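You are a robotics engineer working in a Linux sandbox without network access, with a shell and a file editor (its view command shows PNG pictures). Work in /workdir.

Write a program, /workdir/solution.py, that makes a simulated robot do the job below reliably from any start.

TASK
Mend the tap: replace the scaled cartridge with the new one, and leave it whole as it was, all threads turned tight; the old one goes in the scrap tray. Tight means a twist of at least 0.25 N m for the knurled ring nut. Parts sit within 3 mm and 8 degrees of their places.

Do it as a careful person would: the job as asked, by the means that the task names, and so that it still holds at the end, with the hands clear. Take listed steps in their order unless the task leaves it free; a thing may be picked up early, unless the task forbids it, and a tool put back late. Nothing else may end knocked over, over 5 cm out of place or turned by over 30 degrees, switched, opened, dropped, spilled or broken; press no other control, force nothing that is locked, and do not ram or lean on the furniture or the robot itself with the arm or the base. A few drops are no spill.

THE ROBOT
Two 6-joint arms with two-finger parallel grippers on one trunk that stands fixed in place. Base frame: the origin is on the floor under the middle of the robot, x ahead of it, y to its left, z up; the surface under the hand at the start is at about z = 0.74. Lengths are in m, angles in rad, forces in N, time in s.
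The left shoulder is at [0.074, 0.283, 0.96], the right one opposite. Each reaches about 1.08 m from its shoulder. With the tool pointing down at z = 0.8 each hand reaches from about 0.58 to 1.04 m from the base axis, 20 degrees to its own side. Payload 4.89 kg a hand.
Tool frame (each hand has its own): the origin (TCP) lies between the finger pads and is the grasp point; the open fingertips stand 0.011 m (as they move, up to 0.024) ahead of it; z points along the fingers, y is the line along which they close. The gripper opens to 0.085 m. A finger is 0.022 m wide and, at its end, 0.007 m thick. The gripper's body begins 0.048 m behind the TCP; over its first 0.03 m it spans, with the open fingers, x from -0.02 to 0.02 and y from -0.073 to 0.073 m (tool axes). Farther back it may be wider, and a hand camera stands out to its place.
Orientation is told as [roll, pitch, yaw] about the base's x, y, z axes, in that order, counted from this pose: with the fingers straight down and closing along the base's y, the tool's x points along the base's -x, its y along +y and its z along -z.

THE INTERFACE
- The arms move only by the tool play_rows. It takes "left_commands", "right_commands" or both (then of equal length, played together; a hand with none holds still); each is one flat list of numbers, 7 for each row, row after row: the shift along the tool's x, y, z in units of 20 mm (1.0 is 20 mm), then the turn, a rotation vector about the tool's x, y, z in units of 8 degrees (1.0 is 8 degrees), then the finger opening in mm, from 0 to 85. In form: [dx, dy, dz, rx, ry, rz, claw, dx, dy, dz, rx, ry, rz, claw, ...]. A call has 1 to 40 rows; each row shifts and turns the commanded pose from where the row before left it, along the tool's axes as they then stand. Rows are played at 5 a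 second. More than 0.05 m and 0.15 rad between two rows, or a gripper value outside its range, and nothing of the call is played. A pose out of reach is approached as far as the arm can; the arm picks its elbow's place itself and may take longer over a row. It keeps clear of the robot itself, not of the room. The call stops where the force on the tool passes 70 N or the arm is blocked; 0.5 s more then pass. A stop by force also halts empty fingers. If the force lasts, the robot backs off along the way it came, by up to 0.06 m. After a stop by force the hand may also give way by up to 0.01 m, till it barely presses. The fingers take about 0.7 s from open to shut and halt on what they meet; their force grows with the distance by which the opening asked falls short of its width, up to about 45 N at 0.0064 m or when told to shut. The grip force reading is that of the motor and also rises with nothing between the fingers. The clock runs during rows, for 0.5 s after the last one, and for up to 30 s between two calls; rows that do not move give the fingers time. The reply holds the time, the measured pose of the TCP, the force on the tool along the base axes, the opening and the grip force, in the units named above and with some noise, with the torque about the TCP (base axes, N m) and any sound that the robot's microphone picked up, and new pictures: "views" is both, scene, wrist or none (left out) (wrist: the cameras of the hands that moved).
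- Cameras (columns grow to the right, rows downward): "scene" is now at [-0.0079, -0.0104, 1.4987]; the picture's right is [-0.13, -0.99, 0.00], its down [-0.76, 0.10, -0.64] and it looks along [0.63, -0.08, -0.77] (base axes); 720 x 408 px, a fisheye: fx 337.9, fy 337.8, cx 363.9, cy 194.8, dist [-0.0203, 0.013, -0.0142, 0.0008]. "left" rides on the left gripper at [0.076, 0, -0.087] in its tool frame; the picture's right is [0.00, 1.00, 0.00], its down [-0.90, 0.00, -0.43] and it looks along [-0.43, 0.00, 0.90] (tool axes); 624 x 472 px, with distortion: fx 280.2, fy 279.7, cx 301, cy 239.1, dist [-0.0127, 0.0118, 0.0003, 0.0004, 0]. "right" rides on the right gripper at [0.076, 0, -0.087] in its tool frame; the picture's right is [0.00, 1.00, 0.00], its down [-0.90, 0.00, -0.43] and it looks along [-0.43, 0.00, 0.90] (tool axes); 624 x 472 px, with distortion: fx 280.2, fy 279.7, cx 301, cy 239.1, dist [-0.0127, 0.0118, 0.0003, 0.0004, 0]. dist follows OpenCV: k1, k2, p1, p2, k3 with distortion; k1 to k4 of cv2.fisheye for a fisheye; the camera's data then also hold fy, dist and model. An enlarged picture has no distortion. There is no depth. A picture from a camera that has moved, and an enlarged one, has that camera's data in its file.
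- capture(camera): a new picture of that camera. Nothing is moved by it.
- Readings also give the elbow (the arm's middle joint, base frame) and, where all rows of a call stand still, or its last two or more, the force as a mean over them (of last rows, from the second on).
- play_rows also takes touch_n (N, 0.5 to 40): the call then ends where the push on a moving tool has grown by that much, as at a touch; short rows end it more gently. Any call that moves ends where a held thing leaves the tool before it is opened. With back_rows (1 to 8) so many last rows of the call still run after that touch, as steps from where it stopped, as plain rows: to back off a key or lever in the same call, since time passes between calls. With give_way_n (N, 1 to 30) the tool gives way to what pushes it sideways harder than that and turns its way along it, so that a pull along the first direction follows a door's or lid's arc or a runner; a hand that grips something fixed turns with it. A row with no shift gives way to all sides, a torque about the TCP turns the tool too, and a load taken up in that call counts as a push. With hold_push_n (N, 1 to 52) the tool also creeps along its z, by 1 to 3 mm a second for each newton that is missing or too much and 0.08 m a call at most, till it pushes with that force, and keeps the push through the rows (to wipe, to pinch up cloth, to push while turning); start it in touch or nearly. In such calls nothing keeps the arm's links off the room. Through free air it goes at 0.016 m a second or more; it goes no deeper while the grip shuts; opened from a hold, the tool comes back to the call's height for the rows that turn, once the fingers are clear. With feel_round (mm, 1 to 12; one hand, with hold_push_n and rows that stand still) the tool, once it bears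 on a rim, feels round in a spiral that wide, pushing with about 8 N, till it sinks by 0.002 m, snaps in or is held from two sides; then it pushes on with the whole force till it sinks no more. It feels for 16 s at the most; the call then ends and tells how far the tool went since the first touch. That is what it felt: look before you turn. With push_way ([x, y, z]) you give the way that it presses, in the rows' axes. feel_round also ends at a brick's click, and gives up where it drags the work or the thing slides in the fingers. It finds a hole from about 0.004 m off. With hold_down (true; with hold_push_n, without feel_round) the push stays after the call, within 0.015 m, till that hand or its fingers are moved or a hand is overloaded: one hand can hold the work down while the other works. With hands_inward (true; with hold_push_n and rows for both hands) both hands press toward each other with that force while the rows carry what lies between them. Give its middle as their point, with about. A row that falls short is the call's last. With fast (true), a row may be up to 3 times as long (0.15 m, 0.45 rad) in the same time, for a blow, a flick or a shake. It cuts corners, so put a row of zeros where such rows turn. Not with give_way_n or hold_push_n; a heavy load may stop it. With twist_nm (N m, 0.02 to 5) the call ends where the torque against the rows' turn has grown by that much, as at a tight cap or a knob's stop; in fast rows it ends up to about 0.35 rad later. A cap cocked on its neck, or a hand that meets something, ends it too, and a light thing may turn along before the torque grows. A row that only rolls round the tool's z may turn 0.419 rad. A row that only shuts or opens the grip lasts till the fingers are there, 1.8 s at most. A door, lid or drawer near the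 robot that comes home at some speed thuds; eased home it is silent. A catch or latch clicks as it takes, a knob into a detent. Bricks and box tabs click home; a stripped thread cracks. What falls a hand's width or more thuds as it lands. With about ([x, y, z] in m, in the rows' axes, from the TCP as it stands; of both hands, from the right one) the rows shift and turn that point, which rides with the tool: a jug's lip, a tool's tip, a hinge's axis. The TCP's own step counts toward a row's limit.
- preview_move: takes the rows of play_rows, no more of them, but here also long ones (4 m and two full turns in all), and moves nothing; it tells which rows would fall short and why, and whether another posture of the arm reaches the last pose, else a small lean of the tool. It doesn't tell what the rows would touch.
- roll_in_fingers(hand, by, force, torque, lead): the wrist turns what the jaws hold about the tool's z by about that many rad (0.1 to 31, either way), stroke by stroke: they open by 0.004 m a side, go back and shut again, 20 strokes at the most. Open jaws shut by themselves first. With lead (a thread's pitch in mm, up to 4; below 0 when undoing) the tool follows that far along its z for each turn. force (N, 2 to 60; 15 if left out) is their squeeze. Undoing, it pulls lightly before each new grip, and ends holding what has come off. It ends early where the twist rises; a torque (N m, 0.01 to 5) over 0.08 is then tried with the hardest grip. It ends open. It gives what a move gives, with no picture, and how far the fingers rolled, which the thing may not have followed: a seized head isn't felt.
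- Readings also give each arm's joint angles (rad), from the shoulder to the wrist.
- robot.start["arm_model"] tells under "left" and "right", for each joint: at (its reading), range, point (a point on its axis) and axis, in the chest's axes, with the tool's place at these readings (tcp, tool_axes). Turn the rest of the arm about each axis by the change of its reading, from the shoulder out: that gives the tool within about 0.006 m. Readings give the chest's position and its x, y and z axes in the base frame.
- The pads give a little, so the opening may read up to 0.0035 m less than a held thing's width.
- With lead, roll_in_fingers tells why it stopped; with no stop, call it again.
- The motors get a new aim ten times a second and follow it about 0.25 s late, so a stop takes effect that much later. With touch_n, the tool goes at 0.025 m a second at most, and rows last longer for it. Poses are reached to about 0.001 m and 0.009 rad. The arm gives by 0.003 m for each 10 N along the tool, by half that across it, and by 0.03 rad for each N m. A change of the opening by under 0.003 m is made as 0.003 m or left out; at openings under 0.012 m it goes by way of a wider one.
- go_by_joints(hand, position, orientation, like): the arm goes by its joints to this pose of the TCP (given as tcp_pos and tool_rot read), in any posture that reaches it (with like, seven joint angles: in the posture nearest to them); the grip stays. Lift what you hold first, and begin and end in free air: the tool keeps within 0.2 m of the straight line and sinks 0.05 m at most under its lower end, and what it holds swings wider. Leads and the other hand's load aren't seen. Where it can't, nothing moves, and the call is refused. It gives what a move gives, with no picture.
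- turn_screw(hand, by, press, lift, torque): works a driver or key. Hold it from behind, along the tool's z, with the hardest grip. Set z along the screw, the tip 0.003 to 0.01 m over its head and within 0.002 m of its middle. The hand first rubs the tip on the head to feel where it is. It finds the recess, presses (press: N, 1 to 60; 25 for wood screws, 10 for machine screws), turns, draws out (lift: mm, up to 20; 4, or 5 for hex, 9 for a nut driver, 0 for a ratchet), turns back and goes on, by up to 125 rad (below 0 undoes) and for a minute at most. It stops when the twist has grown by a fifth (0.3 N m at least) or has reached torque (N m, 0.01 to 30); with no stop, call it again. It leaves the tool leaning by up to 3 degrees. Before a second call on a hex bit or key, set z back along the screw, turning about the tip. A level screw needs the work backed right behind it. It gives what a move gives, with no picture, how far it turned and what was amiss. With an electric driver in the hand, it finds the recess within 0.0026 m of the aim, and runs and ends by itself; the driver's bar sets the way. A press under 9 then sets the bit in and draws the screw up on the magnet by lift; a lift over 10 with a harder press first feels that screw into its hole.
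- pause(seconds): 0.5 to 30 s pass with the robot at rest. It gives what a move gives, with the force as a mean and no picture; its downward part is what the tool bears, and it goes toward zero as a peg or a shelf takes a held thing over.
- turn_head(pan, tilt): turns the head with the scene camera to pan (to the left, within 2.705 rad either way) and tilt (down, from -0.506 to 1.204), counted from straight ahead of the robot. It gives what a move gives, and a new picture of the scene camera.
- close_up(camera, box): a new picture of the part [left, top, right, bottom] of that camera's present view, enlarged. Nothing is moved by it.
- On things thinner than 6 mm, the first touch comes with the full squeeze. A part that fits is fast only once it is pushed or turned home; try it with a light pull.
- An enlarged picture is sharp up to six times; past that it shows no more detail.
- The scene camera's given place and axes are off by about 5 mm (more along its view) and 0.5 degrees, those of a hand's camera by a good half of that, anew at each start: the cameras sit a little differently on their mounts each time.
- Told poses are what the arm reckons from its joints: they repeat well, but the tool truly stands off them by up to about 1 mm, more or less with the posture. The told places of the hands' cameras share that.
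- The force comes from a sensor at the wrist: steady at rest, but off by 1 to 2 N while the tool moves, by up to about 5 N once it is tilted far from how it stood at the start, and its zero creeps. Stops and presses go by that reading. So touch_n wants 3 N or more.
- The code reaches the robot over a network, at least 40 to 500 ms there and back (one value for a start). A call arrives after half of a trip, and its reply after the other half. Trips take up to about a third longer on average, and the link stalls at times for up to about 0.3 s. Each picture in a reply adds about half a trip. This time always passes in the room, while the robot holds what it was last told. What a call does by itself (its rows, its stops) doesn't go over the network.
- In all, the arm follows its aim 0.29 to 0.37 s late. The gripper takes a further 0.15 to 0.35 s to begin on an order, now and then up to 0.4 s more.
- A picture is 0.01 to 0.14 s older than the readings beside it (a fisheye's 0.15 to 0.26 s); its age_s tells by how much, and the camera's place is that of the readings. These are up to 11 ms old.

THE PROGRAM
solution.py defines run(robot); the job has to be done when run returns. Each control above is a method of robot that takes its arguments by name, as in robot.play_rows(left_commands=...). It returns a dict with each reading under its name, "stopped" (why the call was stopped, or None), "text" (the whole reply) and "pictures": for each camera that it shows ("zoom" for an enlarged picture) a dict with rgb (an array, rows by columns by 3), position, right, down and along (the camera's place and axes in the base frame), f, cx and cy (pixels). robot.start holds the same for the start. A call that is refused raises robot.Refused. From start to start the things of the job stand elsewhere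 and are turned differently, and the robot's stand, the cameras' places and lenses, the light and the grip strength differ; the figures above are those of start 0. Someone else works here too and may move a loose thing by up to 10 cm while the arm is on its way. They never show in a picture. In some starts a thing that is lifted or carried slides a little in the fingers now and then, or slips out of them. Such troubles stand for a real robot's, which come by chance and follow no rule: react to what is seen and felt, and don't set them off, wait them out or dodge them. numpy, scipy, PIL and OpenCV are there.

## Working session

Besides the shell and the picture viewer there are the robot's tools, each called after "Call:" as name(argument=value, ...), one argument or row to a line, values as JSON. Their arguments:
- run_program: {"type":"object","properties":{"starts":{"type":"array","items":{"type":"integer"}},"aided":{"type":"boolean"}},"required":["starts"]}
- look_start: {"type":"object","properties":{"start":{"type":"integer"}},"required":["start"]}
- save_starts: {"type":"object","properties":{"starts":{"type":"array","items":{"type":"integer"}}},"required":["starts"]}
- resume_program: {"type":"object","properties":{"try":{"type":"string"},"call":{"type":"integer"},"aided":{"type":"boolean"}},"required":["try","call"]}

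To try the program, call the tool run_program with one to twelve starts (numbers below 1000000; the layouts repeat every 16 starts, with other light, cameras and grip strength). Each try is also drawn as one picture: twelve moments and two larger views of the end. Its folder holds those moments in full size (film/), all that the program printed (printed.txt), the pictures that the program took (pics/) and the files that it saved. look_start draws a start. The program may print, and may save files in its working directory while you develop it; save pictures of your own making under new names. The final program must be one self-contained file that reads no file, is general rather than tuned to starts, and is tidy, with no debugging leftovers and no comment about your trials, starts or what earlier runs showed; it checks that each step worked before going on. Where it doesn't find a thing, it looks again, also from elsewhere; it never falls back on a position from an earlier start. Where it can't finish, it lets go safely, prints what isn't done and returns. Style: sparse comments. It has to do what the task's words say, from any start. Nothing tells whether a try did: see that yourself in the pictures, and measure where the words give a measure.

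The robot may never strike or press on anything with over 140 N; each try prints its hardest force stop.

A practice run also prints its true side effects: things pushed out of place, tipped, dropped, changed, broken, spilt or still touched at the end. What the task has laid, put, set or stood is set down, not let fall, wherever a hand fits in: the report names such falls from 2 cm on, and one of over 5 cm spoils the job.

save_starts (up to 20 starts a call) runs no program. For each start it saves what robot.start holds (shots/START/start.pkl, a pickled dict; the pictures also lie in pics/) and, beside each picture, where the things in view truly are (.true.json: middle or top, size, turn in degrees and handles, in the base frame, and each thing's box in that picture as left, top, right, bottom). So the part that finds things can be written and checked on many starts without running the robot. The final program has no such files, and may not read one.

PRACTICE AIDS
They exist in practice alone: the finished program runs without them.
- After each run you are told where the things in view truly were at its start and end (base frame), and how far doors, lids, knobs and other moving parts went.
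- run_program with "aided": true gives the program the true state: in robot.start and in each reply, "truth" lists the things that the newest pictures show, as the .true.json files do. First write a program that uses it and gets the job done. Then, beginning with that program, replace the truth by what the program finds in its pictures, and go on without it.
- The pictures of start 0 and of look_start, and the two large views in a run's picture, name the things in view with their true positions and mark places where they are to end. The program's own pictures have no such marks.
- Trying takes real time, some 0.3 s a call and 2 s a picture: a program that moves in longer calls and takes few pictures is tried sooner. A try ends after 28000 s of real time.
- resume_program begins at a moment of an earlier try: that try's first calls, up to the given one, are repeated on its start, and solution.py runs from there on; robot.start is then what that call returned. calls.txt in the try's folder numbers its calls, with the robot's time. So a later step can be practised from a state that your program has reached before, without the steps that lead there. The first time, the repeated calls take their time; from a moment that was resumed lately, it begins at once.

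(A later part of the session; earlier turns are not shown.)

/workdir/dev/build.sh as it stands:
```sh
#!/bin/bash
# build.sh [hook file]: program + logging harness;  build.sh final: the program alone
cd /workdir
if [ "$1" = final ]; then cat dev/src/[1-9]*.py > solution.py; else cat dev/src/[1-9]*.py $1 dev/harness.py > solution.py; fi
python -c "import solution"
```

```bash
cd /workdir && cat dev/src/2_vision.py dev/harness.py dev/lg.sh
```

```text
# Pictures

CELL = 0.005
GRID = np.stack(np.meshgrid(np.arange(0.25, 1.3, CELL), np.arange(-0.8, 0.8, CELL), TABLE, indexing='ij'), -1)[:, :, 0]
WORK_AREA = (abs(GRID[..., 0] - 0.78) < 0.26) & (abs(GRID[..., 1]) < 0.52)


def lookup(plan, P):
    i, j = np.moveaxis(np.rint((P[..., :2] - GRID[0, 0, :2]) / CELL).astype(int), -1, 0)
    return plan[np.clip(i, 0, plan.shape[0] - 1), np.clip(j, 0, plan.shape[1] - 1)]


def peaks(plan, least, apart, most):
    places = []
    while plan.max() > least and len(places) < most:
        places.append(GRID.reshape(-1, 3)[plan.argmax()])
        plan = plan * (norm(GRID - places[-1], axis=2) > apart)
    return places


class View:
    """An undistorted picture, its camera and its edges."""

    def __init__(self, picture, correction=Pose()):
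        self.rgb = np.ascontiguousarray(picture['rgb'])
        self.f, self.middle = float(picture['f']), np.array([picture['cx'], picture['cy']])
        axes = Rotation.from_matrix(np.c_[picture['right'], picture['down'], picture['along']]).as_matrix()
        self.camera = Pose(picture['position'], axes) * correction
        self.size = np.array(self.rgb.shape[1::-1])
        smooth = cv2.GaussianBlur(self.rgb.astype(np.float32), (0, 0), 1.0)
        gx, gy = (cv2.Sobel(smooth, -1, *d, scale=1 / 8) for d in ((1, 0), (0, 1)))
        a, b = (gx * gx - gy * gy).mean(2), (2 * gx * gy).mean(2)
        slope, angle = np.hypot(a, b) ** 0.5, np.arctan2(b, a) / 2
        grain = max(0.35, np.percentile(slope, 30))
        dx, dy = ((100 * slope * g(angle)).astype(np.int16) for g in (np.cos, np.sin))
        v, u = np.nonzero(cv2.Canny(dx, dy, 250 * grain, 450 * grain, L2gradient=True))
        self.angle = angle[v, u]
        normal = np.c_[np.cos(self.angle), np.sin(self.angle)]
        before, here, after = (ndimage.map_coordinates(slope, (np.c_[u, v] + k * normal).T[::-1], order=1)
                               for k in (-1, 0, 1))
        peak = np.clip((after - before) / (2 * np.maximum(2 * here - before - after, 1e-3)), -1, 1)
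        self.edges = np.c_[u, v] + peak[:, None] * normal
        self.strength = here / (here + 0.22 * np.sqrt(smooth[v, u].mean(1) + 10))
        self.tree = cKDTree(self.key(self.edges, self.angle))
        self.maps = {}

    @staticmethod
    def key(uv, angle):
        return np.c_[uv, 2.5 * np.cos(2 * angle), 2.5 * np.sin(2 * angle)]

    def project(self, P):
        Q = self.camera.inv(P)
        return self.middle + self.f * Q[..., :2] / np.maximum(Q[..., 2:], 1e-3)

    def shows(self, P):
        uv = self.project(P)
        return ((uv > 2) & (uv < self.size - 3)).all(-1)

    def plan(self, image, height=0.0):
        """The image as it falls on the grid, at a height over the table."""
        uv = self.project(GRID + height * UP).astype(np.float32)
        return cv2.remap(image.astype(np.float32), uv, None, cv2.INTER_LINEAR)

    @cached_property
    def tint(self):
        """The colour of each pixel against that of the table, whatever its brightness."""
        tint = np.log(cv2.blur(self.rgb, (3, 3)) + np.float32(8))
        tint -= tint.mean(2, keepdims=True)
        return tint - np.median(self.plan(tint)[WORK_AREA & self.shows(GRID)], 0)

    def edge_distance(self, keep):
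        u, v = np.clip(np.rint(self.edges[keep]), 0, self.size - 1).astype(int).T
        empty = np.ones(self.rgb.shape[:2], np.uint8)
        empty[v, u] = 0
        return cv2.distanceTransform(empty, cv2.DIST_L2, 3)

    def normals(self, P, T):
        along = self.project(P + T * MM) - self.project(P)
        return np.arctan2(along[:, 0], -along[:, 1])

    def match(self, P, T, slack):
        """For each model point: the way across its edge, the miss along that way, and the quality of the match."""
        angle, depth = self.normals(P, T), self.camera.inv(P)[:, 2]
        d, i = self.tree.query(self.key(self.project(P), angle), k=4)
        quality = self.strength[i] * np.exp(-0.5 * d ** 2 / ((slack * self.f / depth) ** 2 + 0.7)[:, None])
        quality *= np.cos(self.angle[i] - angle[:, None]) ** 16
        found = self.edges[i[np.arange(len(P)), quality.argmax(1)]]
        rays = np.c_[(found - self.middle) / self.f, np.ones(len(P))] @ self.camera.R.T
        across = np.cross(P - self.camera.p, T)
        across /= norm(across, axis=1)[:, None] + 1e-12
        return across, (rays * across).sum(1) * depth, quality.max(1)

    def nearness(self, blur):
        if blur not in self.maps:
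            self.maps[blur] = maps = np.zeros((12, *self.rgb.shape[:2]), np.float32)
            for k, least in product(range(12), (0.3, 0.65)):
                keep = (np.cos(2 * self.angle - k * np.pi / 6) > np.cos(30 * DEG)) & (self.strength > least)
                maps[k] += 0.5 / (1 + np.minimum(self.edge_distance(keep) / blur, 9) ** 3)
        return self.maps[blur]

    def sweep(self, shape, pose, shifts, step):
        P, T = shape.outline(pose, self.camera.p, 200)
        bins = np.rint(self.normals(P, T) * 12 / np.pi).astype(int) % 12
        *across, depth = np.float32(self.camera.inv(P).T)[:, None] + np.float32(shifts @ self.camera.R).T[..., None]
        u, v = (np.clip(a * (self.f / depth) + float(c + 0.5), 0, int(n - 1)).astype(np.int32)
                for a, c, n in zip(across, self.middle, self.size))
        blur = 1.5 ** round(np.log(max(1.3, 0.8 * step * self.f / norm(pose.p - self.camera.p))) / np.log(1.5))
        return self.nearness(blur)[bins, v, u].mean(1)


def settle(views, shape, pose, spread, slack=1.5 * MM, axes=np.eye(3)):
    """Draws a pose onto the edges; gives the score and the pose. spread: how far it may shift and turn on each axis."""
    spread, moved = np.array(spread, float), np.zeros(6)
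    for k, width in enumerate(np.geomspace(slack, 0.2 * MM, 9)):
        if k % 4 == 0:
            outlines = [(view, *shape.outline(pose, view.camera.p)) for view in views]
            outlines = [(view, pose.inv(P)[view.shows(P)], (T @ pose.R)[view.shows(P)]) for view, P, T in outlines]
        if any(min(len(Q), len(view.edges)) < 30 for view, Q, _ in outlines):
            return 0.0, pose
        P = np.vstack([pose(Q) for _, Q, _ in outlines])
        matches = [view.match(pose(Q), T @ pose.R.T, width) for view, Q, T in outlines]
        across, miss, quality = map(np.concatenate, zip(*matches))
        J = np.c_[across @ axes, np.cross(P - pose.p, across) @ axes] * spread
        weighted = J.T * quality / (0.6 * MM) ** 2
        change = np.linalg.solve(weighted @ J + np.eye(6), weighted @ miss - moved)
        moved += change
        change *= spread
        pose = Pose(pose.p + axes @ change[:3], turn(*axes @ change[3:]) @ pose.R)
    return quality.mean(), pose


def search(views, shape, guesses, extent, step, spread, axes=np.eye(3), keep=4):
    """The best fit near any of the guessed poses. extent: how far to look along each axis."""
    grid = np.meshgrid(*[np.arange(-round(e / step), round(e / step) + 1) * step for e in extent])
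    shifts = np.reshape(grid, (3, -1)).T @ axes.T
    tries = []
    for guess in guesses:
        scores = sum(view.sweep(shape, guess, shifts, step) for view in views)
        for _ in range(2):
            shift = shifts[scores.argmax()]
            tries.append((scores.max(), guess + shift))
            scores[norm(shifts - shift, axis=1) < 1.5 * step] = 0
    tries.sort(key=lambda t: -t[0])
    return best(settle(views, shape, pose, spread, step, axes) for _, pose in tries[:keep])


def best(fits):
    return max(fits, key=lambda fit: fit[0], default=(0.0, None))


# ---- development harness: logs only; the program above never sees the truth ----
import pickle, sys, time, traceback
np.set_printoptions(precision=1, suppress=True, linewidth=220)
NAMES = {'tap': ('mixer tap', .023), 'lever': ('tap lever', .0315), 'dome': ('chrome dome', 0), 'ring nut': ('knurled ring nut', 0), 'old cartridge': ('scaled cartridge', .0016), 'new cartridge': ('new cartridge', .0016), 'scrap tray': ('scrap tray', 0)}
HOOK = globals().get('HOOK', lambda job, spy: None)
class Spy:
    def __init__(s, robot): s.r, s.start, s.Refused, s.W, s.log, s.n, s.t, s.ctx, s.job = robot, robot.start, robot.Refused, {}, [], 0, 0, [], None
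    def say(s, *a): s.out.write(' '.join(map(str, (f'[{s.n} {s.t:.0f}s]', *a))) + '\n'); s.out.flush()
    def __getattr__(s, k):
        def call(**kw):
            r = getattr(s.r, k)(**kw); s.n += 1; s.t = r.get('time_s', s.t)
            for t in r.pop('truth', None) or []:
                if 'tilt' in t: s.W[t['name']] = dict(t, n=s.n)
            if k == 'close_up':
                a = s.job.arms[kw['camera'] == 'right']
                s.log.append(dict(n=s.n, ctx=list(s.ctx), cam=kw['camera'], pic={k: v for k, v in r['pictures']['zoom'].items() if k != 'rgb'}, truth=dict(s.W), hand=(a.pose.p, a.aim.R, a.opening), corr=(a.correction.p, a.correction.R), held=a.load and (a.load.name, a.held.p, a.held.R), stack=[p.name for p in s.job.stack], fits=[]))
            extra = {k: v for k, v in r.items() if k == 'heard' or 'reach' in k or k == 'stopped' and v and 'asked' not in v}
            if extra: s.say('   !', extra)
            if 'feel_round' in kw: s.say('   feel', {k: v for k, v in r.items() if not k.startswith(('left_', 'right_', 'chest', 'head', 'text', 'pictures', 'time_s', 'stopped'))})
            if k == 'play_rows':
                h = 'left' if 'left_commands' in kw else 'right'
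                s.rows.write(f"{s.n} {s.t} {'/'.join(s.ctx[-2:])} {h} n={len(kw[h+'_commands'])//7} claw={kw[h+'_commands'][6]:.0f} " + ' '.join(str(r[h+'_'+x]).replace(' ', '') for x in ('tcp_pos', 'tool_rot', 'wrist_force', 'moment', 'opening', 'gripper_force')) + f" {str(r['stopped'])[:30]}\n"); s.rows.flush()
            return r
        return call
    def err(s, thing, pose):
        name, off = NAMES.get(thing.name, (0, 0)); t = s.W.get(name)
        if not t or pose is None: return ''
        a = (t['yaw'] - 90)*DEG
        if t['tilt'] > 25: return f"est {pose.p*1000} tilt {pose.tilt/DEG:.0f} true {t['centre']} {t['yaw']} {t['tilt']}"
        c = pose([off, 0, getattr(thing, 'height', 0)/2]) - t['centre']; c[2] = pose(thing.shape.edges[:, :3])[:, 2].min() - t['foot_top_z'][0]
        return f"err {c*1000} yaw {wrap(pose.yaw - a)/DEG:.1f} tilt {pose.tilt/DEG:.1f}/{t['tilt']}" + ' (old truth)'*(t['n'] != s.log[-1]['n'])
def PP(p): return p and (p.p, p.R)
def snapshot(job, spy):
    things = {t.name: PP(t.pose) for t in (job.tap, job.tray, job.dish, job.leaflet, *job.parts)}
    arms = [dict(aim=PP(a.aim), claw=a.claw, load=a.load and a.load.name, held=PP(a.held), correction=PP(a.correction), f=a.f, middle=a.middle, size=a.size) for a in job.arms]
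    spy.snaps[spy.n] = dict(things=things, arms=arms, stack=[p.name for p in job.stack], by=job.tap_seen_by and job.tap_seen_by.name, clutter=np.float16(job.from_clutter), history=len(job.history), step=spy.step)
def restore(spy, s, hist):
    spy.start = dict(spy.start, pictures={n: dict(f=a['f'], cx=a['middle'][0], cy=a['middle'][1], rgb=np.zeros((*a['size'][::-1], 3))) for n, a in zip(('left', 'right'), s['arms'])})
    job = Repair(spy); T = {t.name: t for t in (job.tap, job.tray, job.dish, job.leaflet, *job.parts)}
    for k, p in s['things'].items(): T[k].pose = p and Pose(*p)
    for arm, a in zip(job.arms, s['arms']):
        arm.aim, arm.claw, arm.load, arm.held, arm.correction = Pose(*a['aim']), a['claw'], T.get(a['load']), a['held'] and Pose(*a['held']), Pose(*a['correction'])
    job.restack([T[n] for n in s['stack']]); job.tap_seen_by = s['by'] and job.arms[s['by'] == 'right']; job.from_clutter = np.float64(s['clutter'])
    job.history = [[View(dict(rgb=cv2.imdecode(im, 1), f=f, cx=m[0], cy=m[1], position=p, right=R[:, 0], down=R[:, 1], along=R[:, 2])) for im, f, m, p, R in h] for h in hist]
    steps = job.steps()[s['step']:]; spy.step = s['step'] - 1
    def work():
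        for step in steps:
            if not job.persist(*step[:2]): return print('Not done')
    job.work = work
    return job
def run(robot):
    spy = Spy(robot); spy.out = open('log.txt', 'w'); spy.rows = open('rows.txt', 'w'); G = run.__globals__
    spy.snaps, spy.step, spy.setbacks = {}, -1, 0
    if 'STATE' in G: import base64; spy.n, *st = pickle.loads(base64.b64decode(STATE))
    job = spy.job = restore(spy, *st) if 'STATE' in G else Repair(spy)
    raw = G['search']
    def search(*a, **k):
        r = spy.last = raw(*a, **k)
        if spy.log: spy.log[-1]['fits'].append((r[0], r[1].p, r[1].R))
        return r
    G['search'] = search
    def say(*a):
        spy.say('PRINT', *a); sys.stdout.write(' '.join(map(str, a)) + '\n'); spy.setbacks += 'Setback' in str(a[0])
        if spy.setbacks > G.get('MOST', 3): raise KeyboardInterrupt
    G['print'] = say
    notes = dict(
        inspect=lambda r, arm, thing, *a: f'{r[0]:.2f} {spy.err(thing, r[1])}',
        measure_tap=lambda r, arm: spy.err(job.tap, job.tap.pose) + f' at {job.tap.pose.p[:2]*1000} {job.tap.pose.yaw/DEG:.1f}',
        glance=lambda r, arm, thing, *a: f'{spy.last[0]:.2f} {spy.err(thing, spy.last[1])} off {(spy.last[1].p - thing.pose.p)*1000}',
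        check_load=lambda r, arm: f'{spy.last[0]:.2f} seen {(arm.aim.inv*spy.last[1]).p*1000} {(arm.aim.inv*spy.last[1]).rotvec/DEG} held {arm.held.p*1000} {arm.held.rotvec/DEG} {spy.err(arm.load, arm.pose*arm.held)}',
        lower=lambda r, arm, *a: f'{r*1000:.1f} at {arm.pose.p*1000}', press=lambda r, *a: '', calibrate=lambda r: f'{spy.last[0]:.2f}',
        find=lambda r, thing, *a: f'{thing.pose.p[:2]*1000} {thing.pose.yaw/DEG:.0f}', tighten=lambda r, arm: f'{r} {arm.twist}', prove_seat=lambda r, arm, part: f'{(part.pose.p[2] - job.seat(part).p[2])*1000:.1f}', find_lug=lambda r, arm, part, *a: spy.err(part, part.pose), likely_places=lambda r, *a: [tuple(np.round(p[:2], 2).tolist()) for p in r])
    def watch(o, name):
        f = getattr(o, name)
        def g(*a, **k):
            who = ' '.join(x.name for x in (o, *a) if isinstance(x, (Arm, Thing))); spy.ctx.append(name)
            spy.step += name == 'persist'
            if name in ('persist', 'offer', 'back_out', 'screw_on', 'hand_over', 'pick'): snapshot(job, spy)
            if name in ('take_off', 'scrap', 'fit', 'seek', 'offer', 'hand_over', 'screw_on'): spy.say('==', name, who)
            try: r = f(*a, **k)
            finally: spy.ctx.pop()
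            if name in notes: spy.say('  ', name, who, notes[name](r, *a), f'z {o.pose.p[2]:.4f} F {o.push}' if name == 'press' else '')
            return r
        g.__name__ = name; setattr(o, name, g)
    for o in (job, *job.arms):
        for name in {*notes, 'persist', 'offer', 'take_off', 'scrap', 'fit', 'seek', 'survey', 'pick', 'hold_down', 'pull_off', 'unscrew', 'screw_on', 'tighten', 'prove_seat', 'push_home', 'hand_over', 'park', 'back_out'}:
            if hasattr(o, name): watch(o, name)
    try:
        (HOOK(job, spy) or job.work)()
    except KeyboardInterrupt: pass
    finally:
        pickle.dump((spy.snaps, [[(cv2.imencode('.jpg', v.rgb, [1, 97])[1], v.f, v.middle, v.camera.p, v.camera.R) for v in h] for h in job.history]), open('snaps.pkl', 'wb'))
        spy.say('END cpu', round(time.process_time())); pickle.dump(spy.log, open('shots.pkl', 'wb'))
#!/bin/bash
grep -v "inspect .* tap\|calibrate" /workdir/runs/$1/log.txt | sed 's/  */ /g; s/\[ /[/g; s/ \]/]/g; s/; the commanded pose is now the measured one//' | cut -c1-${2:-170}
```

```bash
cd /workdir && cat dev/src/4_bench.py; dev/build.sh
```

```text
# The bench: what stands where, and how the arms get about

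ON_TABLE = (0.01, 0.01, 0.0001, 0.005, 0.005, 0.1)
LOOSE = (0.005, 0.005, 0.005, 0.1, 0.1, 0.1)
WOOD, RED, BLUE = (0.25, 0.04, -0.29), (0.5, -0.23, -0.27), (-0.35, -0.05, 0.4)
OVER_TAP = TABLE + 0.203
CRUISE = TABLE + np.array([0.13, 0.205, 0.24, 0.32, 0.42])
CLUTTER = 0.13  # the height allowed for things of unknown shape


class Thing:
    def __init__(self, name, shape):
        self.name, self.shape, self.pose = name, shape, None

    def distance(self, P):
        return self.shape.distance(self.pose.inv(P))


class Part(Thing):
    """Measures in mm. seat: the height of its foot when fitted; hold: that of the TCP over its foot."""

    def __init__(self, name, shape, width, height, seat, hold):
        super().__init__(name, shape)
        self.width, self.height, self.seat, self.hold = np.multiply([width, height, seat, hold], MM)
        self.keyed = shape in (LEVER, CARTRIDGE)
        self.middle = min(self.height / 2, 0.025) * UP

    def resting(self, place, level, R):
        """Its pose when it lies that way round on a level, with its middle over the place."""
        return Pose([*(place - R @ self.middle)[:2], level - (self.shape.edges[:, :3] @ R[2]).min()], R)

    def attitudes(self):
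        """The ways round in which it can come to rest."""
        if self.shape is LEVER:
            sides = [turn(y=8 * DEG) @ turn(x=a * DEG) for a in (-90, 90)]
            return [turn(z=a) @ R for R in (np.eye(3), turn(y=183 * DEG), *sides) for a in fan(180, 8)]
        if self.shape is CARTRIDGE:
            sides = [turn(y=90 * DEG) @ turn(z=a * DEG) for a in (150, 180, 210)]
            return [turn(z=a) @ R for R in (np.eye(3), *sides) for a in fan(180, 10)]
        return [np.eye(3), turn(y=np.pi)] + [turn(z=a) @ turn(y=90 * DEG) for a in fan(180, 10)]


class Bench:
    def __init__(self, robot):
        self.robot, self.mishaps = robot, (Setback, robot.Refused)
        self.arms = [Arm(robot, 'left'), Arm(robot, 'right')]
        self.tap, self.tray = Thing('tap', TAP), Thing('scrap tray', TRAY)
        self.dish, self.leaflet = Thing('dish', DISH), Thing('leaflet', LEAFLET)
        self.lever = Part('lever', LEVER, 47.5, 26.5, 150, 23.2)
        self.dome = Part('dome', DOME, 55, 36.8, 112, 25.3)
        self.nut = Part('ring nut', NUT, 48.3, 25.4, 114.5, 24.5)
        self.old = Part('old cartridge', CARTRIDGE, 35, 64, 100, 51)
        self.new = Part('new cartridge', CARTRIDGE, 35, 64, 100, 51)
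        self.parts = [self.lever, self.dome, self.nut, self.old, self.new]
        self.restack([self.old, self.nut, self.dome, self.lever])
        self.history, self.close_views, self.tap_seen_by = [], [], None
        self.from_clutter = np.zeros(GRID.shape[:2])

    def restack(self, parts):
        self.stack, self.tap.shape = parts, TAP
        for part in parts:
            self.tap.shape = self.tap.shape.topped(part.shape, part.seat)

    def seat(self, part):
        return self.tap.pose.screwed(part.seat)

    def on_tap(self, part):
        return norm((part.pose.p - self.tap.pose.p)[:2]) < 0.025

    def other(self, arm):
        return self.arms[arm is self.arms[0]]

    def obstacles(self, but=None):
        away = [but, *self.stack, *[arm.load for arm in self.arms]]
        return [t for t in (self.tap, self.tray, self.dish, self.leaflet, *self.parts) if t.pose and t not in away]

    # Getting about

    def gaps(self, arm, poses, opening=None, but=None, rolls=(0,)):
        """For each pose, how far each bit of the arm stays from everything else; -1 where it is out of reach.

        The other arm counts once for each of the rolls of its hand."""
        bodies = [arm.spheres(pose, opening) for pose in poses]
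        reached = [body is not None for body in bodies]
        if not any(reached):
            return -np.ones((len(poses), 1))
        P, radius = np.split(np.array([body for body in bodies if body is not None]), [3], -1)
        distances = [thing.distance(P) for thing in self.obstacles(but)] + [P[..., 2] - TABLE]
        distances.append(np.hypot(lookup(self.from_clutter, P), np.maximum(P[..., 2] - TABLE - CLUTTER, 0)))
        for roll in rolls:
            other = self.other(arm).spheres(self.other(arm).aim.screwed(angle=roll))
            if other is not None:
                distances.append((cdist(P.reshape(-1, 3), other[:, :3]) - other[:, 3]).min(1).reshape(P.shape[:2]))
        gaps = -np.ones((len(poses), P.shape[1]))
        gaps[reached] = np.min(distances, 0) - radius[..., 0]
        return gaps

    @staticmethod
    def cramp(gaps, least=0.0):
        """How tight a squeeze each pose is; infinite where it does not fit."""
        return np.where(gaps.min(1) > least, (np.maximum(1 - gaps / 0.04, 0) ** 3).sum(1), np.inf)

    def travel(self, arm, goal):
        step = 0.03 if arm.load else 0.045
        least = min(0.0, max(-0.02, self.gaps(arm, [arm.aim]).min() - MM))
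        leave, arrive = ([[]] + [[pose + (z - pose.p[2]) * UP] for z in CRUISE if z > pose.p[2] + 0.01]
                         for pose in (arm.aim, goal))
        ways = []
        for first, last in product(leave, arrive):
            stops = [arm.aim, *first, *last, goal]
            rows, checked = ([pose for a, b in zip(stops, stops[1:]) for pose in arm.line(a, b, length)]
                             for length in (step, 0.015))
            if all(len(rows) < cost for cost, _ in ways):
                ways.append((len(rows) + 4 * self.cramp(self.gaps(arm, checked), least).sum(), rows))
        cost, rows = min(ways, key=lambda way: way[0])
        if np.isinf(cost):
            raise Setback(f'the {arm.name} arm finds no clear way')
        arm.follow(rows)

    def withdraw(self, arm):
        if norm(arm.aim.p - arm.rest.p) > 2 * MM:
            self.travel(arm, arm.rest)
            if not arm.load:
                arm.grip(OPEN)

    def visit(self, arm, goal):
        self.withdraw(self.other(arm))
        self.travel(arm, goal)

    # Looking the table over

    def overview(self):
        for arm in self.arms:
            self.withdraw(arm)
        scene = View(self.robot.close_up(camera='scene', box=[170, 70, 560, 330])['pictures']['zoom'])
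        views = [scene] + [arm.look(arm.pose(FINGERS.points), 1.0) for arm in self.arms]
        self.history.append(views)
        return views

    @staticmethod
    def by_colour(views, shape, colour, size, height, turns, floor=TABLE):
        """The best fit of a shape at the patches of its colour, in whichever view shows it best."""
        likeness = sum(view.plan(np.exp(-(norm(view.tint - colour, axis=2) / (0.55 * norm(colour))) ** 2), height)
                       for view in views)
        likeness = ndimage.gaussian_filter(likeness, size / 4 / CELL) - ndimage.gaussian_filter(likeness, size / CELL)
        return best(search([view], shape, [standing(place, floor, a) for a in turns], (0.036, 0.036, 0), 0.003, ON_TABLE)
                    for place in peaks(likeness * WORK_AREA, 0.4 * likeness[WORK_AREA].max(), 0.07, 3)
                    for view in views if view.shows(place))

    @staticmethod
    def by_hands(views, shape, guesses, extent=0.036):
        """The pose as the hands' cameras see it, which is truer than from the head; else the first guess."""
        score, pose = best(search([view], shape, guesses, (extent, extent, 0), 0.003, ON_TABLE) for view in views[1:])
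        pose = pose if score > 0.25 else guesses[0]
        return standing(pose.p, pose.p[2], pose.yaw)

    def find(self, thing, *signs):
        views = self.history[-1]
        score, pose = self.by_colour(views, thing.shape, *signs)
        for arm in self.arms:
            if score < 0.25:
                self.visit(arm, standing((0.6, 0.15 * arm.side), 1.25, 0))
                score, pose = self.by_colour([arm.look(arm.pose(FINGERS.points), 1.0)], thing.shape, *signs)
        if score < 0.25:
            raise Setback(f'the {thing.name} is nowhere to be seen')
        thing.pose = self.by_hands(views, thing.shape, [pose])

    def unmoved(self, thing):
        if not thing.pose:
            return False
        score, pose = best(search([view], thing.shape, [thing.pose], (0.018, 0.018, 0), 0.003, ON_TABLE)
                           for view in self.history[-1][1:])
        return score > 0.25 and norm(pose.p - thing.pose.p) < 0.008 and abs(wrap(pose.yaw - thing.pose.yaw)) < 3 * DEG

    def survey(self):
        views = self.overview()
        if not self.unmoved(self.tap):
            self.tap_seen_by = None
            self.find(self.tap, WOOD, 0.15, 0.025, fan(180, 8))
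        if not self.unmoved(self.tray):
            self.find(self.tray, RED, 0.13, 0.015, fan(90, 9))
        if not self.new.pose:
            self.find(self.new, BLUE, 0.035, 0.03, fan(180, 90), TABLE + 0.004)
        if not self.unmoved(self.dish):
            guesses = [standing((self.dish.pose or self.new.pose).p, TABLE, a) for a in fan(45, 9)]
            self.dish.pose = self.by_hands(views, DISH, guesses, 0.11 if self.dish.pose else 0.036)
        if not self.unmoved(self.leaflet):
            guesses = [standing((0.5, y), TABLE, a) for y in (-0.3, 0, 0.3) for a in fan(48, 4)]
            score, pose = search(views[:1], LEAFLET, guesses, (0.25, 0.15, 0), 0.008, ON_TABLE, keep=8)
            self.leaflet.pose = self.by_hands(views, LEAFLET, [pose]) if score > 0.35 else None
        self.chart(views)

    def chart(self, views):
        """Maps the bare table, and how far each place is from clutter or the table's edge."""
        bare = np.zeros(GRID.shape[:2], bool)
        for view in views:
            plain = (norm(view.tint, axis=2) < 0.1) & (view.edge_distance(view.strength > 0.7) > 2)
            bare |= view.plan(plain & (view.rgb.mean(2) > 55)) > 0.9
        known = np.min([thing.distance(GRID + 0.004 * UP) for thing in self.obstacles()], 0)
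        patches, _ = ndimage.label(ndimage.binary_opening(bare, iterations=3) | (known < 0.035))
        table = patches == lookup(patches, self.tap.pose.p)
        self.from_clutter = ndimage.distance_transform_edt(~ndimage.binary_opening(~table, iterations=2)) * CELL

    # Looking closely

    def viewpoint(self, arm, thing, target, z, yaws):
        """A free pose from which the hand's camera sees the target past the fingers."""
        toward = (arm.base - target) * [1, 1, 0] / norm((arm.base - target)[:2])
        ahead = Pose([0.04 if arm.load else 0, 0, 0])
        for back, rise in ((0, 0), (0.02, 0), (0, 0.05), (0.05, 0.02), (-0.04, 0.02), (0, 0.11), (0.1, 0.06),
                           (0.16, 0.11), (0, 0.2), (0.24, 0.2)):
            poses = [standing(target + back * toward, z + rise, yaw) * ahead for yaw in yaws]
            for pose, gap in zip(poses, self.gaps(arm, poses).min(1)):
                eye = pose(CAMERA.p)
                x, y, depth = (target - eye) @ pose.R * [1, 1, -1]
                sight = np.linspace(eye, target + 0.03 * (eye - target) / norm(eye - target), 25)
                if (gap > 0.008 and -0.05 < x / depth < 0.85 and abs(y / depth) < 0.5
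                        and all(t.distance(sight).min() > 0.005 for t in self.obstacles(thing))):
                    return pose
        return None

    def inspect(self, arm, thing, guesses, middle, z, yaw, extent, step, spread):
        """Finds a thing from two sides, the second time with the hand at the given yaw. middle: the point to aim at."""
        self.withdraw(self.other(arm))
        views, score, pose = [], 0.0, guesses[0]
        for turns in ((150, -150, 120, -120, 90, -90, 60, -60), (0, 30, -30, 60, -60, 100, -100, 140, -140)):
            place = self.viewpoint(arm, thing, pose(middle), z, yaw + np.multiply(turns, DEG))
            if not place:
                continue
            self.travel(arm, place)
            views.append(arm.look(pose(thing.shape.points), 0.012 + extent[0] * (not views)))
            score, pose = search(views, thing.shape, guesses, extent, step, spread, keep=3 + len(guesses) // 8)
            if score < 0.15:
                break
            guesses = [pose] + [guess + (pose(middle) - guess(middle)) for guess in guesses]
            extent, step = (0.003, 0.003, 0.003), 1.5 * MM
        self.close_views = views
        fits = [settle([view], thing.shape, pose, (MM, MM, 1e-5, 0.003, 0.003, 0.02), 0.7 * MM) for view in views]
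        if not fits:
            return 0.0, pose
        return min(s for s, _ in fits), pose + (np.mean([p(middle) for _, p in fits], 0) - pose(middle))

    def measure_tap(self, arm):
        top = (self.stack[-1].seat + self.stack[-1].height / 2 if self.stack else 0.115) * UP
        guesses = [self.tap.pose.screwed(angle=a) for a in fan(4, 4)]
        score, pose = self.inspect(arm, self.tap, guesses, top, OVER_TAP, self.tap.pose.yaw,
                                   (0.02, 0.02, 0), 0.002, ON_TABLE)
        if score < 0.2:
            raise Setback('the tap is not as it was last seen')
        self.tap.pose, self.tap_seen_by = standing(pose(top), TABLE, pose.yaw), arm

    def locate(self, arm, part, yaw):
        if part in self.stack:
            self.measure_tap(arm)
            part.pose = self.seat(part)
            return
        guesses = [part.pose.screwed(angle=a) for a in fan(42 * part.keyed, 7)]
        score, pose = self.inspect(arm, part, guesses, part.middle, self.over(part), yaw, (0.02, 0.02, 0), 0.002, LOOSE)
        if score < 0.22:
            raise Setback(f'the {part.name} is not where it was last seen')
        part.pose = pose if pose.tilt > 4 * DEG else standing(pose(part.middle), pose.p[2], pose.yaw)
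        if part is self.new and pose.tilt < 30 * DEG:
            self.find_lug(arm, part, yaw)

    def find_lug(self, arm, part, yaw):
        """Turns the pose of the new cartridge to where its white lug breaks the blue wall."""
        spots = [[turn(z=a * DEG) @ [r, 0, z] for z in (0.027, 0.029, 0.031, 0.033)]
                 for r, a in ((0.0195, -6), (0.0195, 6), (0.0175, -28), (0.0175, 28))]
        for a in (90, -90, 45, -135, None):
            contrasts = []
            for view, pose in product(self.close_views, [part.pose.screwed(angle=b) for b in fan(180, 2)]):
                if abs(heading(pose.inv(view.camera.p))) < 50 * DEG and view.shows(pose(spots)).all():
                    u, v = view.project(pose(spots)).astype(int).T
                    blue = view.rgb[v, u, 2] > 1.5 * view.rgb[v, u, 0]
                    contrasts.append((blue[:, 2:].mean() - blue[:, :2].mean(), pose))
            contrast, pose = best(contrasts)
            if contrast > 0.7:
                _, pose = best(settle(self.close_views, CARTRIDGE, pose.screwed(angle=b), LOOSE) for b in fan(4, 4))
                part.pose = part.pose.screwed(angle=(part.pose.inv * pose).yaw)
                return
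            place = a and self.viewpoint(arm, part, part.pose(part.middle), self.over(part), yaw + a * DEG + fan(30, 15))
            if place:
                self.travel(arm, place)
                self.close_views.append(arm.look(part.pose(part.shape.points), 0.012))
        raise Setback('the lug of the new cartridge does not show')

    def over(self, part):
        return min(part.pose(part.shape.points)[:, 2].max() + 0.055, OVER_TAP + 0.02)

    def glance(self, arm, thing, least=0.18):
        """The thing's pose from a single picture, or None unless it is about where it should be."""
        view = arm.look(thing.pose(thing.shape.points), 0.02)
        score, pose = search([view], thing.shape, [thing.pose], (0.012, 0.012, 0), 0.002, ON_TABLE)
        return pose if score > least else None

    def change(self, earlier):
        """How much each place on the table differs between an earlier overview and the latest one."""
        plan = 0
        for before, now in zip(earlier, self.history[-1]):
            a, b = (np.log(cv2.GaussianBlur(view.rgb, (0, 0), 1.5) + np.float32(35)) for view in (before, now))
            b -= np.median(b - a, (0, 1))
            excess = np.max([cv2.erode(x, np.ones((3, 3))) - y for x, y in ((a, b), (b, a), (-a, -b), (-b, -a))], 0)
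            plan += now.plan(excess.max(2) > 0.12, 0.015)
        return ndimage.gaussian_filter(plan, 0.015 / CELL)

    def likely_places(self, part):
        open_table = np.all([other.distance(GRID + 0.015 * UP) > 0.02 for other in self.obstacles(part)
                             if other in self.parts] + [norm(GRID[..., :2], axis=2) < 1.15], 0)
        places = [place for earlier in self.history[-2::-1]
                  for place in peaks(self.change(earlier) * open_table, 0.25, 0.06, 4)]
        places += [part.pose.p, self.tray.pose.p, self.dish.pose.p]
        places += [self.tap.pose(turn(z=a) @ [0.07, 0, 0]) for a in fan(180, 60)]
        distinct = []
        for place in places:
            if all(norm((place - other)[:2]) > 0.035 for other in [self.tap.pose.p, *distinct]):
                distinct.append(place)
        distinct.insert(0 if self.on_tap(part) else 3, self.tap.pose.p)
        return distinct

    def look_for(self, part, place):
        level = TABLE + 0.025 * (self.tap.distance(np.array([[*place[:2], TABLE]]))[0] < MM)
        guesses = [part.resting(place, level, R) for R in part.attitudes()]
        extent, z = (0.036, 0.036, 0), level + 0.11
        if place is self.tap.pose.p:
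            guesses = [self.seat(part).screwed(0.015, a) for a in fan(30 * part.keyed, 10)]
            extent, z = (0.006, 0.006, 0.018), OVER_TAP + 0.02 * (part.seat + part.height > 0.145)
        for arm in sorted(self.arms, key=lambda arm: norm(arm.base - place)):
            yaw = heading(place - arm.base)
            self.withdraw(self.other(arm))
            if self.viewpoint(arm, part, guesses[0](part.middle), z, yaw + fan(60, 30)):
                score, pose = self.inspect(arm, part, guesses, part.middle, z, yaw, extent, 0.003, LOOSE)
                P = pose(part.shape.points)
                sunk = [P[:, 2] - TABLE] + [thing.distance(P) for thing in self.obstacles(part) if thing is not self.tap]
                twin = any(norm(p.pose(p.middle) - pose(part.middle)) < 0.025 for p in self.obstacles(part) if p in self.parts)
                return score * (np.min(sunk) > -0.006 and not twin), pose
        return 0.0, None

    def seek(self, part):
        """Finds a part that has been moved or has fallen, whichever way round it lies."""
        fits = []
        for place in self.likely_places(part):
            fits.append(self.look_for(part, place))
            if best(fits)[0] > max(0.25, 0.36 - 0.02 * len(fits)):
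                part.pose = best(fits)[1]
                self.chart(self.history[-1])
                return
        raise Setback(f'the {part.name} is lost')

    def keep_track(self, handled):
        """Looks the table over, and finds anew the loose parts that somebody else has moved."""
        self.survey()
        change = self.change(self.history[-2])
        for part in self.obstacles(handled):
            if part in self.parts and lookup(change, part.pose(part.middle)) > 1.4:
                self.seek(part)
```

Call:
run_program(
  starts=[32,33,35,47],
  aided=true,
)

```text
start 32: the program ran to its end; ended at 685 s after 385 calls; force stops 0; side effects: none; picture: runs/026_start32/film.png
truly, at the start (base frame, m): mixer tap middle [0.794, 0.075, 0.802], turned 116.0 degrees; new cartridge middle [0.794, 0.323, 0.776], turned 74.0 degrees; chrome dome middle [0.773, 0.065, 0.871], turned 116.0 degrees; tap lever middle [0.802, 0.079, 0.906], turned 116.0 degrees; tap scrap top [0.671, -0.234, 0.744], turned 95.0 degrees; leaflet middle [0.511, 0.208, 0.873], turned 92.0 degrees; small teal t-shirt middle [0.497, -0.121, 0.777], its own corners (two of the hem, then the upper outer ends) [[0.427, -0.122, 0.742], [0.481, -0.123, 0.741], [0.524, -0.216, 0.741], [0.437, -0.04, 0.745]], the middle of its top edge [0.588, -0.128, 0.741], 20% lying open; white spares dish middle [0.793, 0.323, 0.746], turned 74.0 degrees
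truly, at the end (base frame, m): mixer tap middle [0.794, 0.075, 0.802], turned 116.0 degrees; new cartridge middle [0.775, 0.065, 0.872], turned 116.0 degrees; chrome dome middle [0.773, 0.065, 0.871], turned 116.0 degrees; tap lever middle [0.802, 0.079, 0.906], turned 116.0 degrees; scaled cartridge middle [0.669, -0.238, 0.776], turned 116.0 degrees; tap scrap top [0.671, -0.234, 0.744], turned 95.0 degrees

start 33: the program ran to its end; ended at 744 s after 410 calls; force stops 0; side effects: none; picture: runs/026_start33/film.png
truly, at the start (base frame, m): mixer tap middle [0.858, 0.012, 0.802], turned 94.0 degrees; new cartridge middle [0.833, 0.237, 0.776], turned 80.0 degrees; chrome dome middle [0.835, 0.01, 0.871], turned 94.0 degrees; tap lever middle [0.866, 0.013, 0.906], turned 94.0 degrees; tap scrap top [0.781, -0.265, 0.744], turned 113.0 degrees; leaflet middle [0.501, 0.142, 0.873], turned 90.0 degrees; small teal t-shirt middle [0.547, -0.221, 0.777], its own corners (two of the hem, then the upper outer ends) [[0.477, -0.222, 0.742], [0.531, -0.223, 0.741], [0.574, -0.316, 0.741], [0.487, -0.14, 0.745]], the middle of its top edge [0.638, -0.228, 0.741], 20% lying open
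truly, at the end (base frame, m): mixer tap middle [0.856, 0.004, 0.802], turned 72.0 degrees; new cartridge middle [0.836, 0.01, 0.872], turned 72.0 degrees; chrome dome middle [0.834, 0.011, 0.871], turned 71.0 degrees; tap lever middle [0.864, 0.001, 0.906], turned 72.0 degrees; scaled cartridge middle [0.782, -0.263, 0.776], turned 94.0 degrees; tap scrap top [0.781, -0.265, 0.744], turned 113.0 degrees

start 35: the program ran to its end; ended at 1237 s after 564 calls; force stops 0; side effects: none; picture: runs/026_start35/film.png
truly, at the start (base frame, m): mixer tap middle [0.7, 0.125, 0.802], turned 69.0 degrees; new cartridge middle [0.657, 0.359, 0.776], turned 70.0 degrees; chrome dome middle [0.679, 0.133, 0.871], turned 69.0 degrees; tap lever middle [0.708, 0.122, 0.906], turned 69.0 degrees; tap scrap top [0.692, -0.179, 0.744], turned 75.0 degrees; leaflet middle [0.406, 0.329, 0.873], turned 87.0 degrees; white spares dish middle [0.656, 0.36, 0.746], turned 70.0 degrees; scrap tray middle [0.692, -0.179, 0.754], turned 75.0 degrees; small teal t-shirt middle [0.397, -0.071, 0.777], its own corners (two of the hem, then the upper outer ends) [[0.327, -0.072, 0.742], [0.382, -0.073, 0.741], [0.424, -0.165, 0.741], [0.337, 0.01, 0.745]], the middle of its top edge [0.488, -0.078, 0.741], 20% lying open
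truly, at the end (base frame, m): mixer tap middle [0.7, 0.123, 0.802], turned 64.0 degrees; new cartridge middle [0.681, 0.132, 0.872], turned 67.0 degrees; chrome dome middle [0.68, 0.133, 0.871], turned 64.0 degrees; tap lever middle [0.708, 0.119, 0.906], turned 65.0 degrees; scaled cartridge middle [0.696, -0.183, 0.776], turned 75.0 degrees; tap scrap top [0.692, -0.179, 0.744], turned 75.0 degrees
Setback: the new cartridge is not seated
Setback: the lever slipped out of the fingers
Setback: the fingers met something on their way to the lever

start 47: the program ran to its end; ended at 812 s after 438 calls; force stops 0; side effects: none; picture: runs/026_start47/film.png
truly, at the start (base frame, m): mixer tap middle [0.848, 0.041, 0.802], turned 104.0 degrees; new cartridge middle [0.8, 0.237, 0.776], turned 100.0 degrees; chrome dome middle [0.826, 0.035, 0.871], turned 104.0 degrees; tap lever middle [0.856, 0.043, 0.906], turned 104.0 degrees; tap scrap top [0.93, -0.165, 0.744], turned 124.0 degrees; leaflet middle [0.528, 0.211, 0.873], turned 79.0 degrees; small teal t-shirt middle [0.547, -0.171, 0.777], its own corners (two of the hem, then the upper outer ends) [[0.477, -0.172, 0.742], [0.532, -0.173, 0.741], [0.574, -0.265, 0.741], [0.487, -0.09, 0.745]], the middle of its top edge [0.638, -0.178, 0.741], 20% lying open; white spares dish middle [0.799, 0.237, 0.746], turned 100.0 degrees
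truly, at the end (base frame, m): mixer tap middle [0.847, 0.026, 0.802], turned 69.0 degrees; new cartridge middle [0.827, 0.034, 0.872], turned 69.0 degrees; chrome dome middle [0.825, 0.034, 0.871], turned 69.0 degrees; tap lever middle [0.855, 0.023, 0.906], turned 68.0 degrees; scaled cartridge middle [0.929, -0.174, 0.776], turned 103.0 degrees; tap scrap top [0.93, -0.165, 0.744], turned 124.0 degrees
```

```bash
cd /workdir && for s in 33 47; do echo ---- $s; dev/lg.sh 026_start$s 150 | grep -v "check_load\|inspect\|glance" | head -70; done
```

```text
---- 33
[9 8s] find tap [833.3 7.7] 4 
[9 8s] find scrap tray [779.7 -263.5] -67 
[9 8s] find new cartridge [831.5 245.2] 88 
[9 8s] == take_off lever
[15 26s] measure_tap left err [-0.5 0.7 0.] yaw -0.1 tilt 0.0/0 at [834.6 11.2] 3.9 
[24 46s] ! {'heard': 'pop'}
[36 67s] lower left -0.7 at [705. 140. 762.5] 
[44 75s] == take_off dome
[50 88s] measure_tap left err [-0.4 1.2 0.] yaw 0.0 tilt 0.0/0 at [834.6 11.5] 4.0 
[60 110s] ! {'heard': 'pop'}
[71 131s] lower left 0.6 at [690.2 -1.1 765.9] 
[80 140s] == take_off ring nut
[85 152s] measure_tap left err [-0.4 1. 0.] yaw -0.0 tilt 0.0/0 at [834.7 11.4] 4.0 
[125 239s] lower left 2.3 at [694.9 250.9 766.8] 
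[134 248s] == scrap old cartridge
[140 260s] measure_tap right err [-0.4 1.1 0.] yaw 0.6 tilt 0.0/0 at [833.6 11.3] 4.6 
[161 302s] lower right 1.1 at [779.2 -263.2 795.3] 
[169 310s] == fit new cartridge
[175 322s] measure_tap left err [0.1 1.5 0.] yaw 0.3 tilt 0.0/0 at [834.1 11.8] 4.3 
[186 341s] find_lug left new cartridge err [0. 0.4 2.2] yaw -0.5 tilt 0.0/0 
[191 355s] == offer left new cartridge
[197 366s] lower left 8.4 at [833.4 11.1 902.] 
[201 371s] press left z 0.8932 F 19.7
[209 383s] press left z 0.9274 F 26.2
[211 386s] prove_seat left new cartridge 0.0 
[216 396s] measure_tap left err [0.5 1.1 0.] yaw 0.3 tilt 0.0/0 at [834.5 11.4] 4.3 
[222 402s] == fit ring nut
[231 426s] == offer left ring nut
[237 439s] lower left 7.0 at [835.3 11. 886.] 
[237 439s] == screw_on left ring nut
[243 452s] press left z 0.8856 F 4.4
[249 467s] press left z 0.8868 F 5.2
[255 481s] press left z 0.8865 F 3.7
[261 495s] press left z 0.8869 F 6.8
[286 530s] tighten left False 0.31 
[290 537s] press left z 0.8854 F 6.4
[298 548s] tighten left True 1.2 
[310 566s] prove_seat left ring nut 0.0 
[315 576s] measure_tap left err [1.2 6.7 0.] yaw 15.2 tilt 0.0/0 at [834.2 11.8] -2.8 
[321 583s] find tap [831.6 9.3] -18 
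[321 583s] == fit dome
[327 599s] measure_tap left err [-0.1 0.6 0.] yaw -0.6 tilt 0.0/0 at [834.1 11.9] -18.6 
[336 620s] == offer left dome
[342 632s] lower left 2.2 at [834.2 11.6 879.5] 
[344 635s] press left z 0.8785 F 20.1
[352 647s] ! {'heard': 'snap'}
[353 648s] press left z 0.9118 F 26.2
[354 650s] ! {'stopped': 'stopped in row 3 (left hand): the held thing left the tool'}
[356 652s] prove_seat left dome 0.0 
[362 665s] measure_tap left err [-0.2 0.5 0.] yaw -1.0 tilt 0.0/0 at [834.1 12.] -19.0 
[368 671s] == fit lever
[377 694s] == offer left lever
[384 704s] lower left 11.7 at [834.2 12.1 924.9] 
[388 710s] press left z 0.9133 F 18.4
[396 721s] ! {'heard': 'snap'}
[397 722s] press left z 0.9398 F 26.6
[399 725s] prove_seat left lever 0.0 
[404 737s] measure_tap left err [-0.3 0.6 0.] yaw -0.6 tilt 0.0/0 at [833.9 11.9] -18.6 
[410 743s] END cpu 30
---- 47
[8 8s] find tap [827.4 32.5] 13 
[8 8s] find scrap tray [927.8 -173.7] -58 
[8 8s] find new cartridge [800.1 227.6] 18 
[8 8s] == take_off lever
[14 24s] measure_tap left err [-1. -1.6 0.] yaw 0.1 tilt 0.0/0 at [824.7 33.8] 14.1 
[23 45s] ! {'heard': 'pop'}
[34 66s] lower left -0.3 at [685.8 -4.9 762.9] 
[43 75s] == take_off dome
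[49 89s] measure_tap left err [-0.7 -1.6 0.] yaw 0.0 tilt 0.0/0 at [825. 33.9] 14.0 
[58 113s] ! {'heard': 'pop'}
[70 135s] lower left -0.6 at [815. 374.7 764.7] 
[79 145s] == take_off ring nut
[85 157s] measure_tap left err [-0.7 -1.6 0.] yaw 0.0 tilt 0.0/0 at [825. 33.9] 14.0 
[132 261s] lower left -0.3 at [700. 139.9 764.2] 
[141 271s] == scrap old cartridge
[147 283s] measure_tap left err [-0.9 -1.5 0.] yaw 0.0 tilt 0.0/0 at [824.8 33.9] 14.0 
[166 325s] lower left 1.6 at [675.5 69.6 791.9] 
[189 369s] lower right -0.9 at [927.7 -174.1 793.2] 
[198 378s] == fit new cartridge
[204 390s] find_lug left new cartridge err [0.3 -0.7 1.3] yaw 0.5 tilt 0.0/0 
[209 400s] == offer left new cartridge
[216 412s] lower left 10.0 at [824.9 34.2 901.] 
[220 418s] press left z 0.8912 F 20.6
[228 430s] press left z 0.9277 F 26.0
[230 433s] prove_seat left new cartridge 0.0 
[236 445s] measure_tap left err [-0.9 -1.1 0.] yaw 0.0 tilt 0.0/0 at [824.8 34.4] 14.0 
[242 451s] == fit ring nut
[252 476s] == offer left ring nut
[258 490s] lower left 6.7 at [824.6 34.1 885.7] 
[258 490s] == screw_on left ring nut
[264 503s] press left z 0.8857 F 4.8
[270 518s] press left z 0.8843 F 4.9
[276 532s] press left z 0.8828 F 4.8
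[282 547s] press left z 0.8804 F 5.8
[307 582s] tighten left False 0.23 
[311 590s] press left z 0.8790 F 4.9
[326 610s] tighten left True 0.44 
[338 630s] prove_seat left ring nut 0.0 
[343 640s] measure_tap left err [0.3 11. 0.] yaw 30.0 tilt 0.0/0 at [824.6 33.4] 9.0 
[349 646s] find tap [825. 30.1] -21 
[349 646s] == fit dome
[354 662s] measure_tap left err [-1. -0.7 0.] yaw 0.1 tilt 0.0/0 at [824.6 33.5] -20.9 
[365 687s] == offer left dome
[371 700s] lower left 2.6 at [824.7 33.1 879.9] 
[372 701s] ! {'heard': 'snap'}
[373 702s] press left z 0.8786 F 19.8
[381 715s] press left z 0.9120 F 25.7
[383 718s] prove_seat left dome 0.0 
[388 729s] measure_tap left err [-1. -0.8 0.] yaw 0.1 tilt 0.0/0 at [824.5 33.4] -20.9 
[394 735s] == fit lever
[405 760s] == offer left lever
[411 770s] lower left 12.3 at [824.3 32.6 925.6] 
[415 775s] press left z 0.9137 F 18.4
[423 787s] ! {'heard': 'snap'}
[424 788s] press left z 0.9404 F 26.4
[426 792s] prove_seat left lever 0.0 
[432 804s] measure_tap left err [-1.3 -1. 0.] yaw -0.1 tilt 0.0/0 at [824.3 33.3] -21.1 
[438 811s] END cpu 31
```

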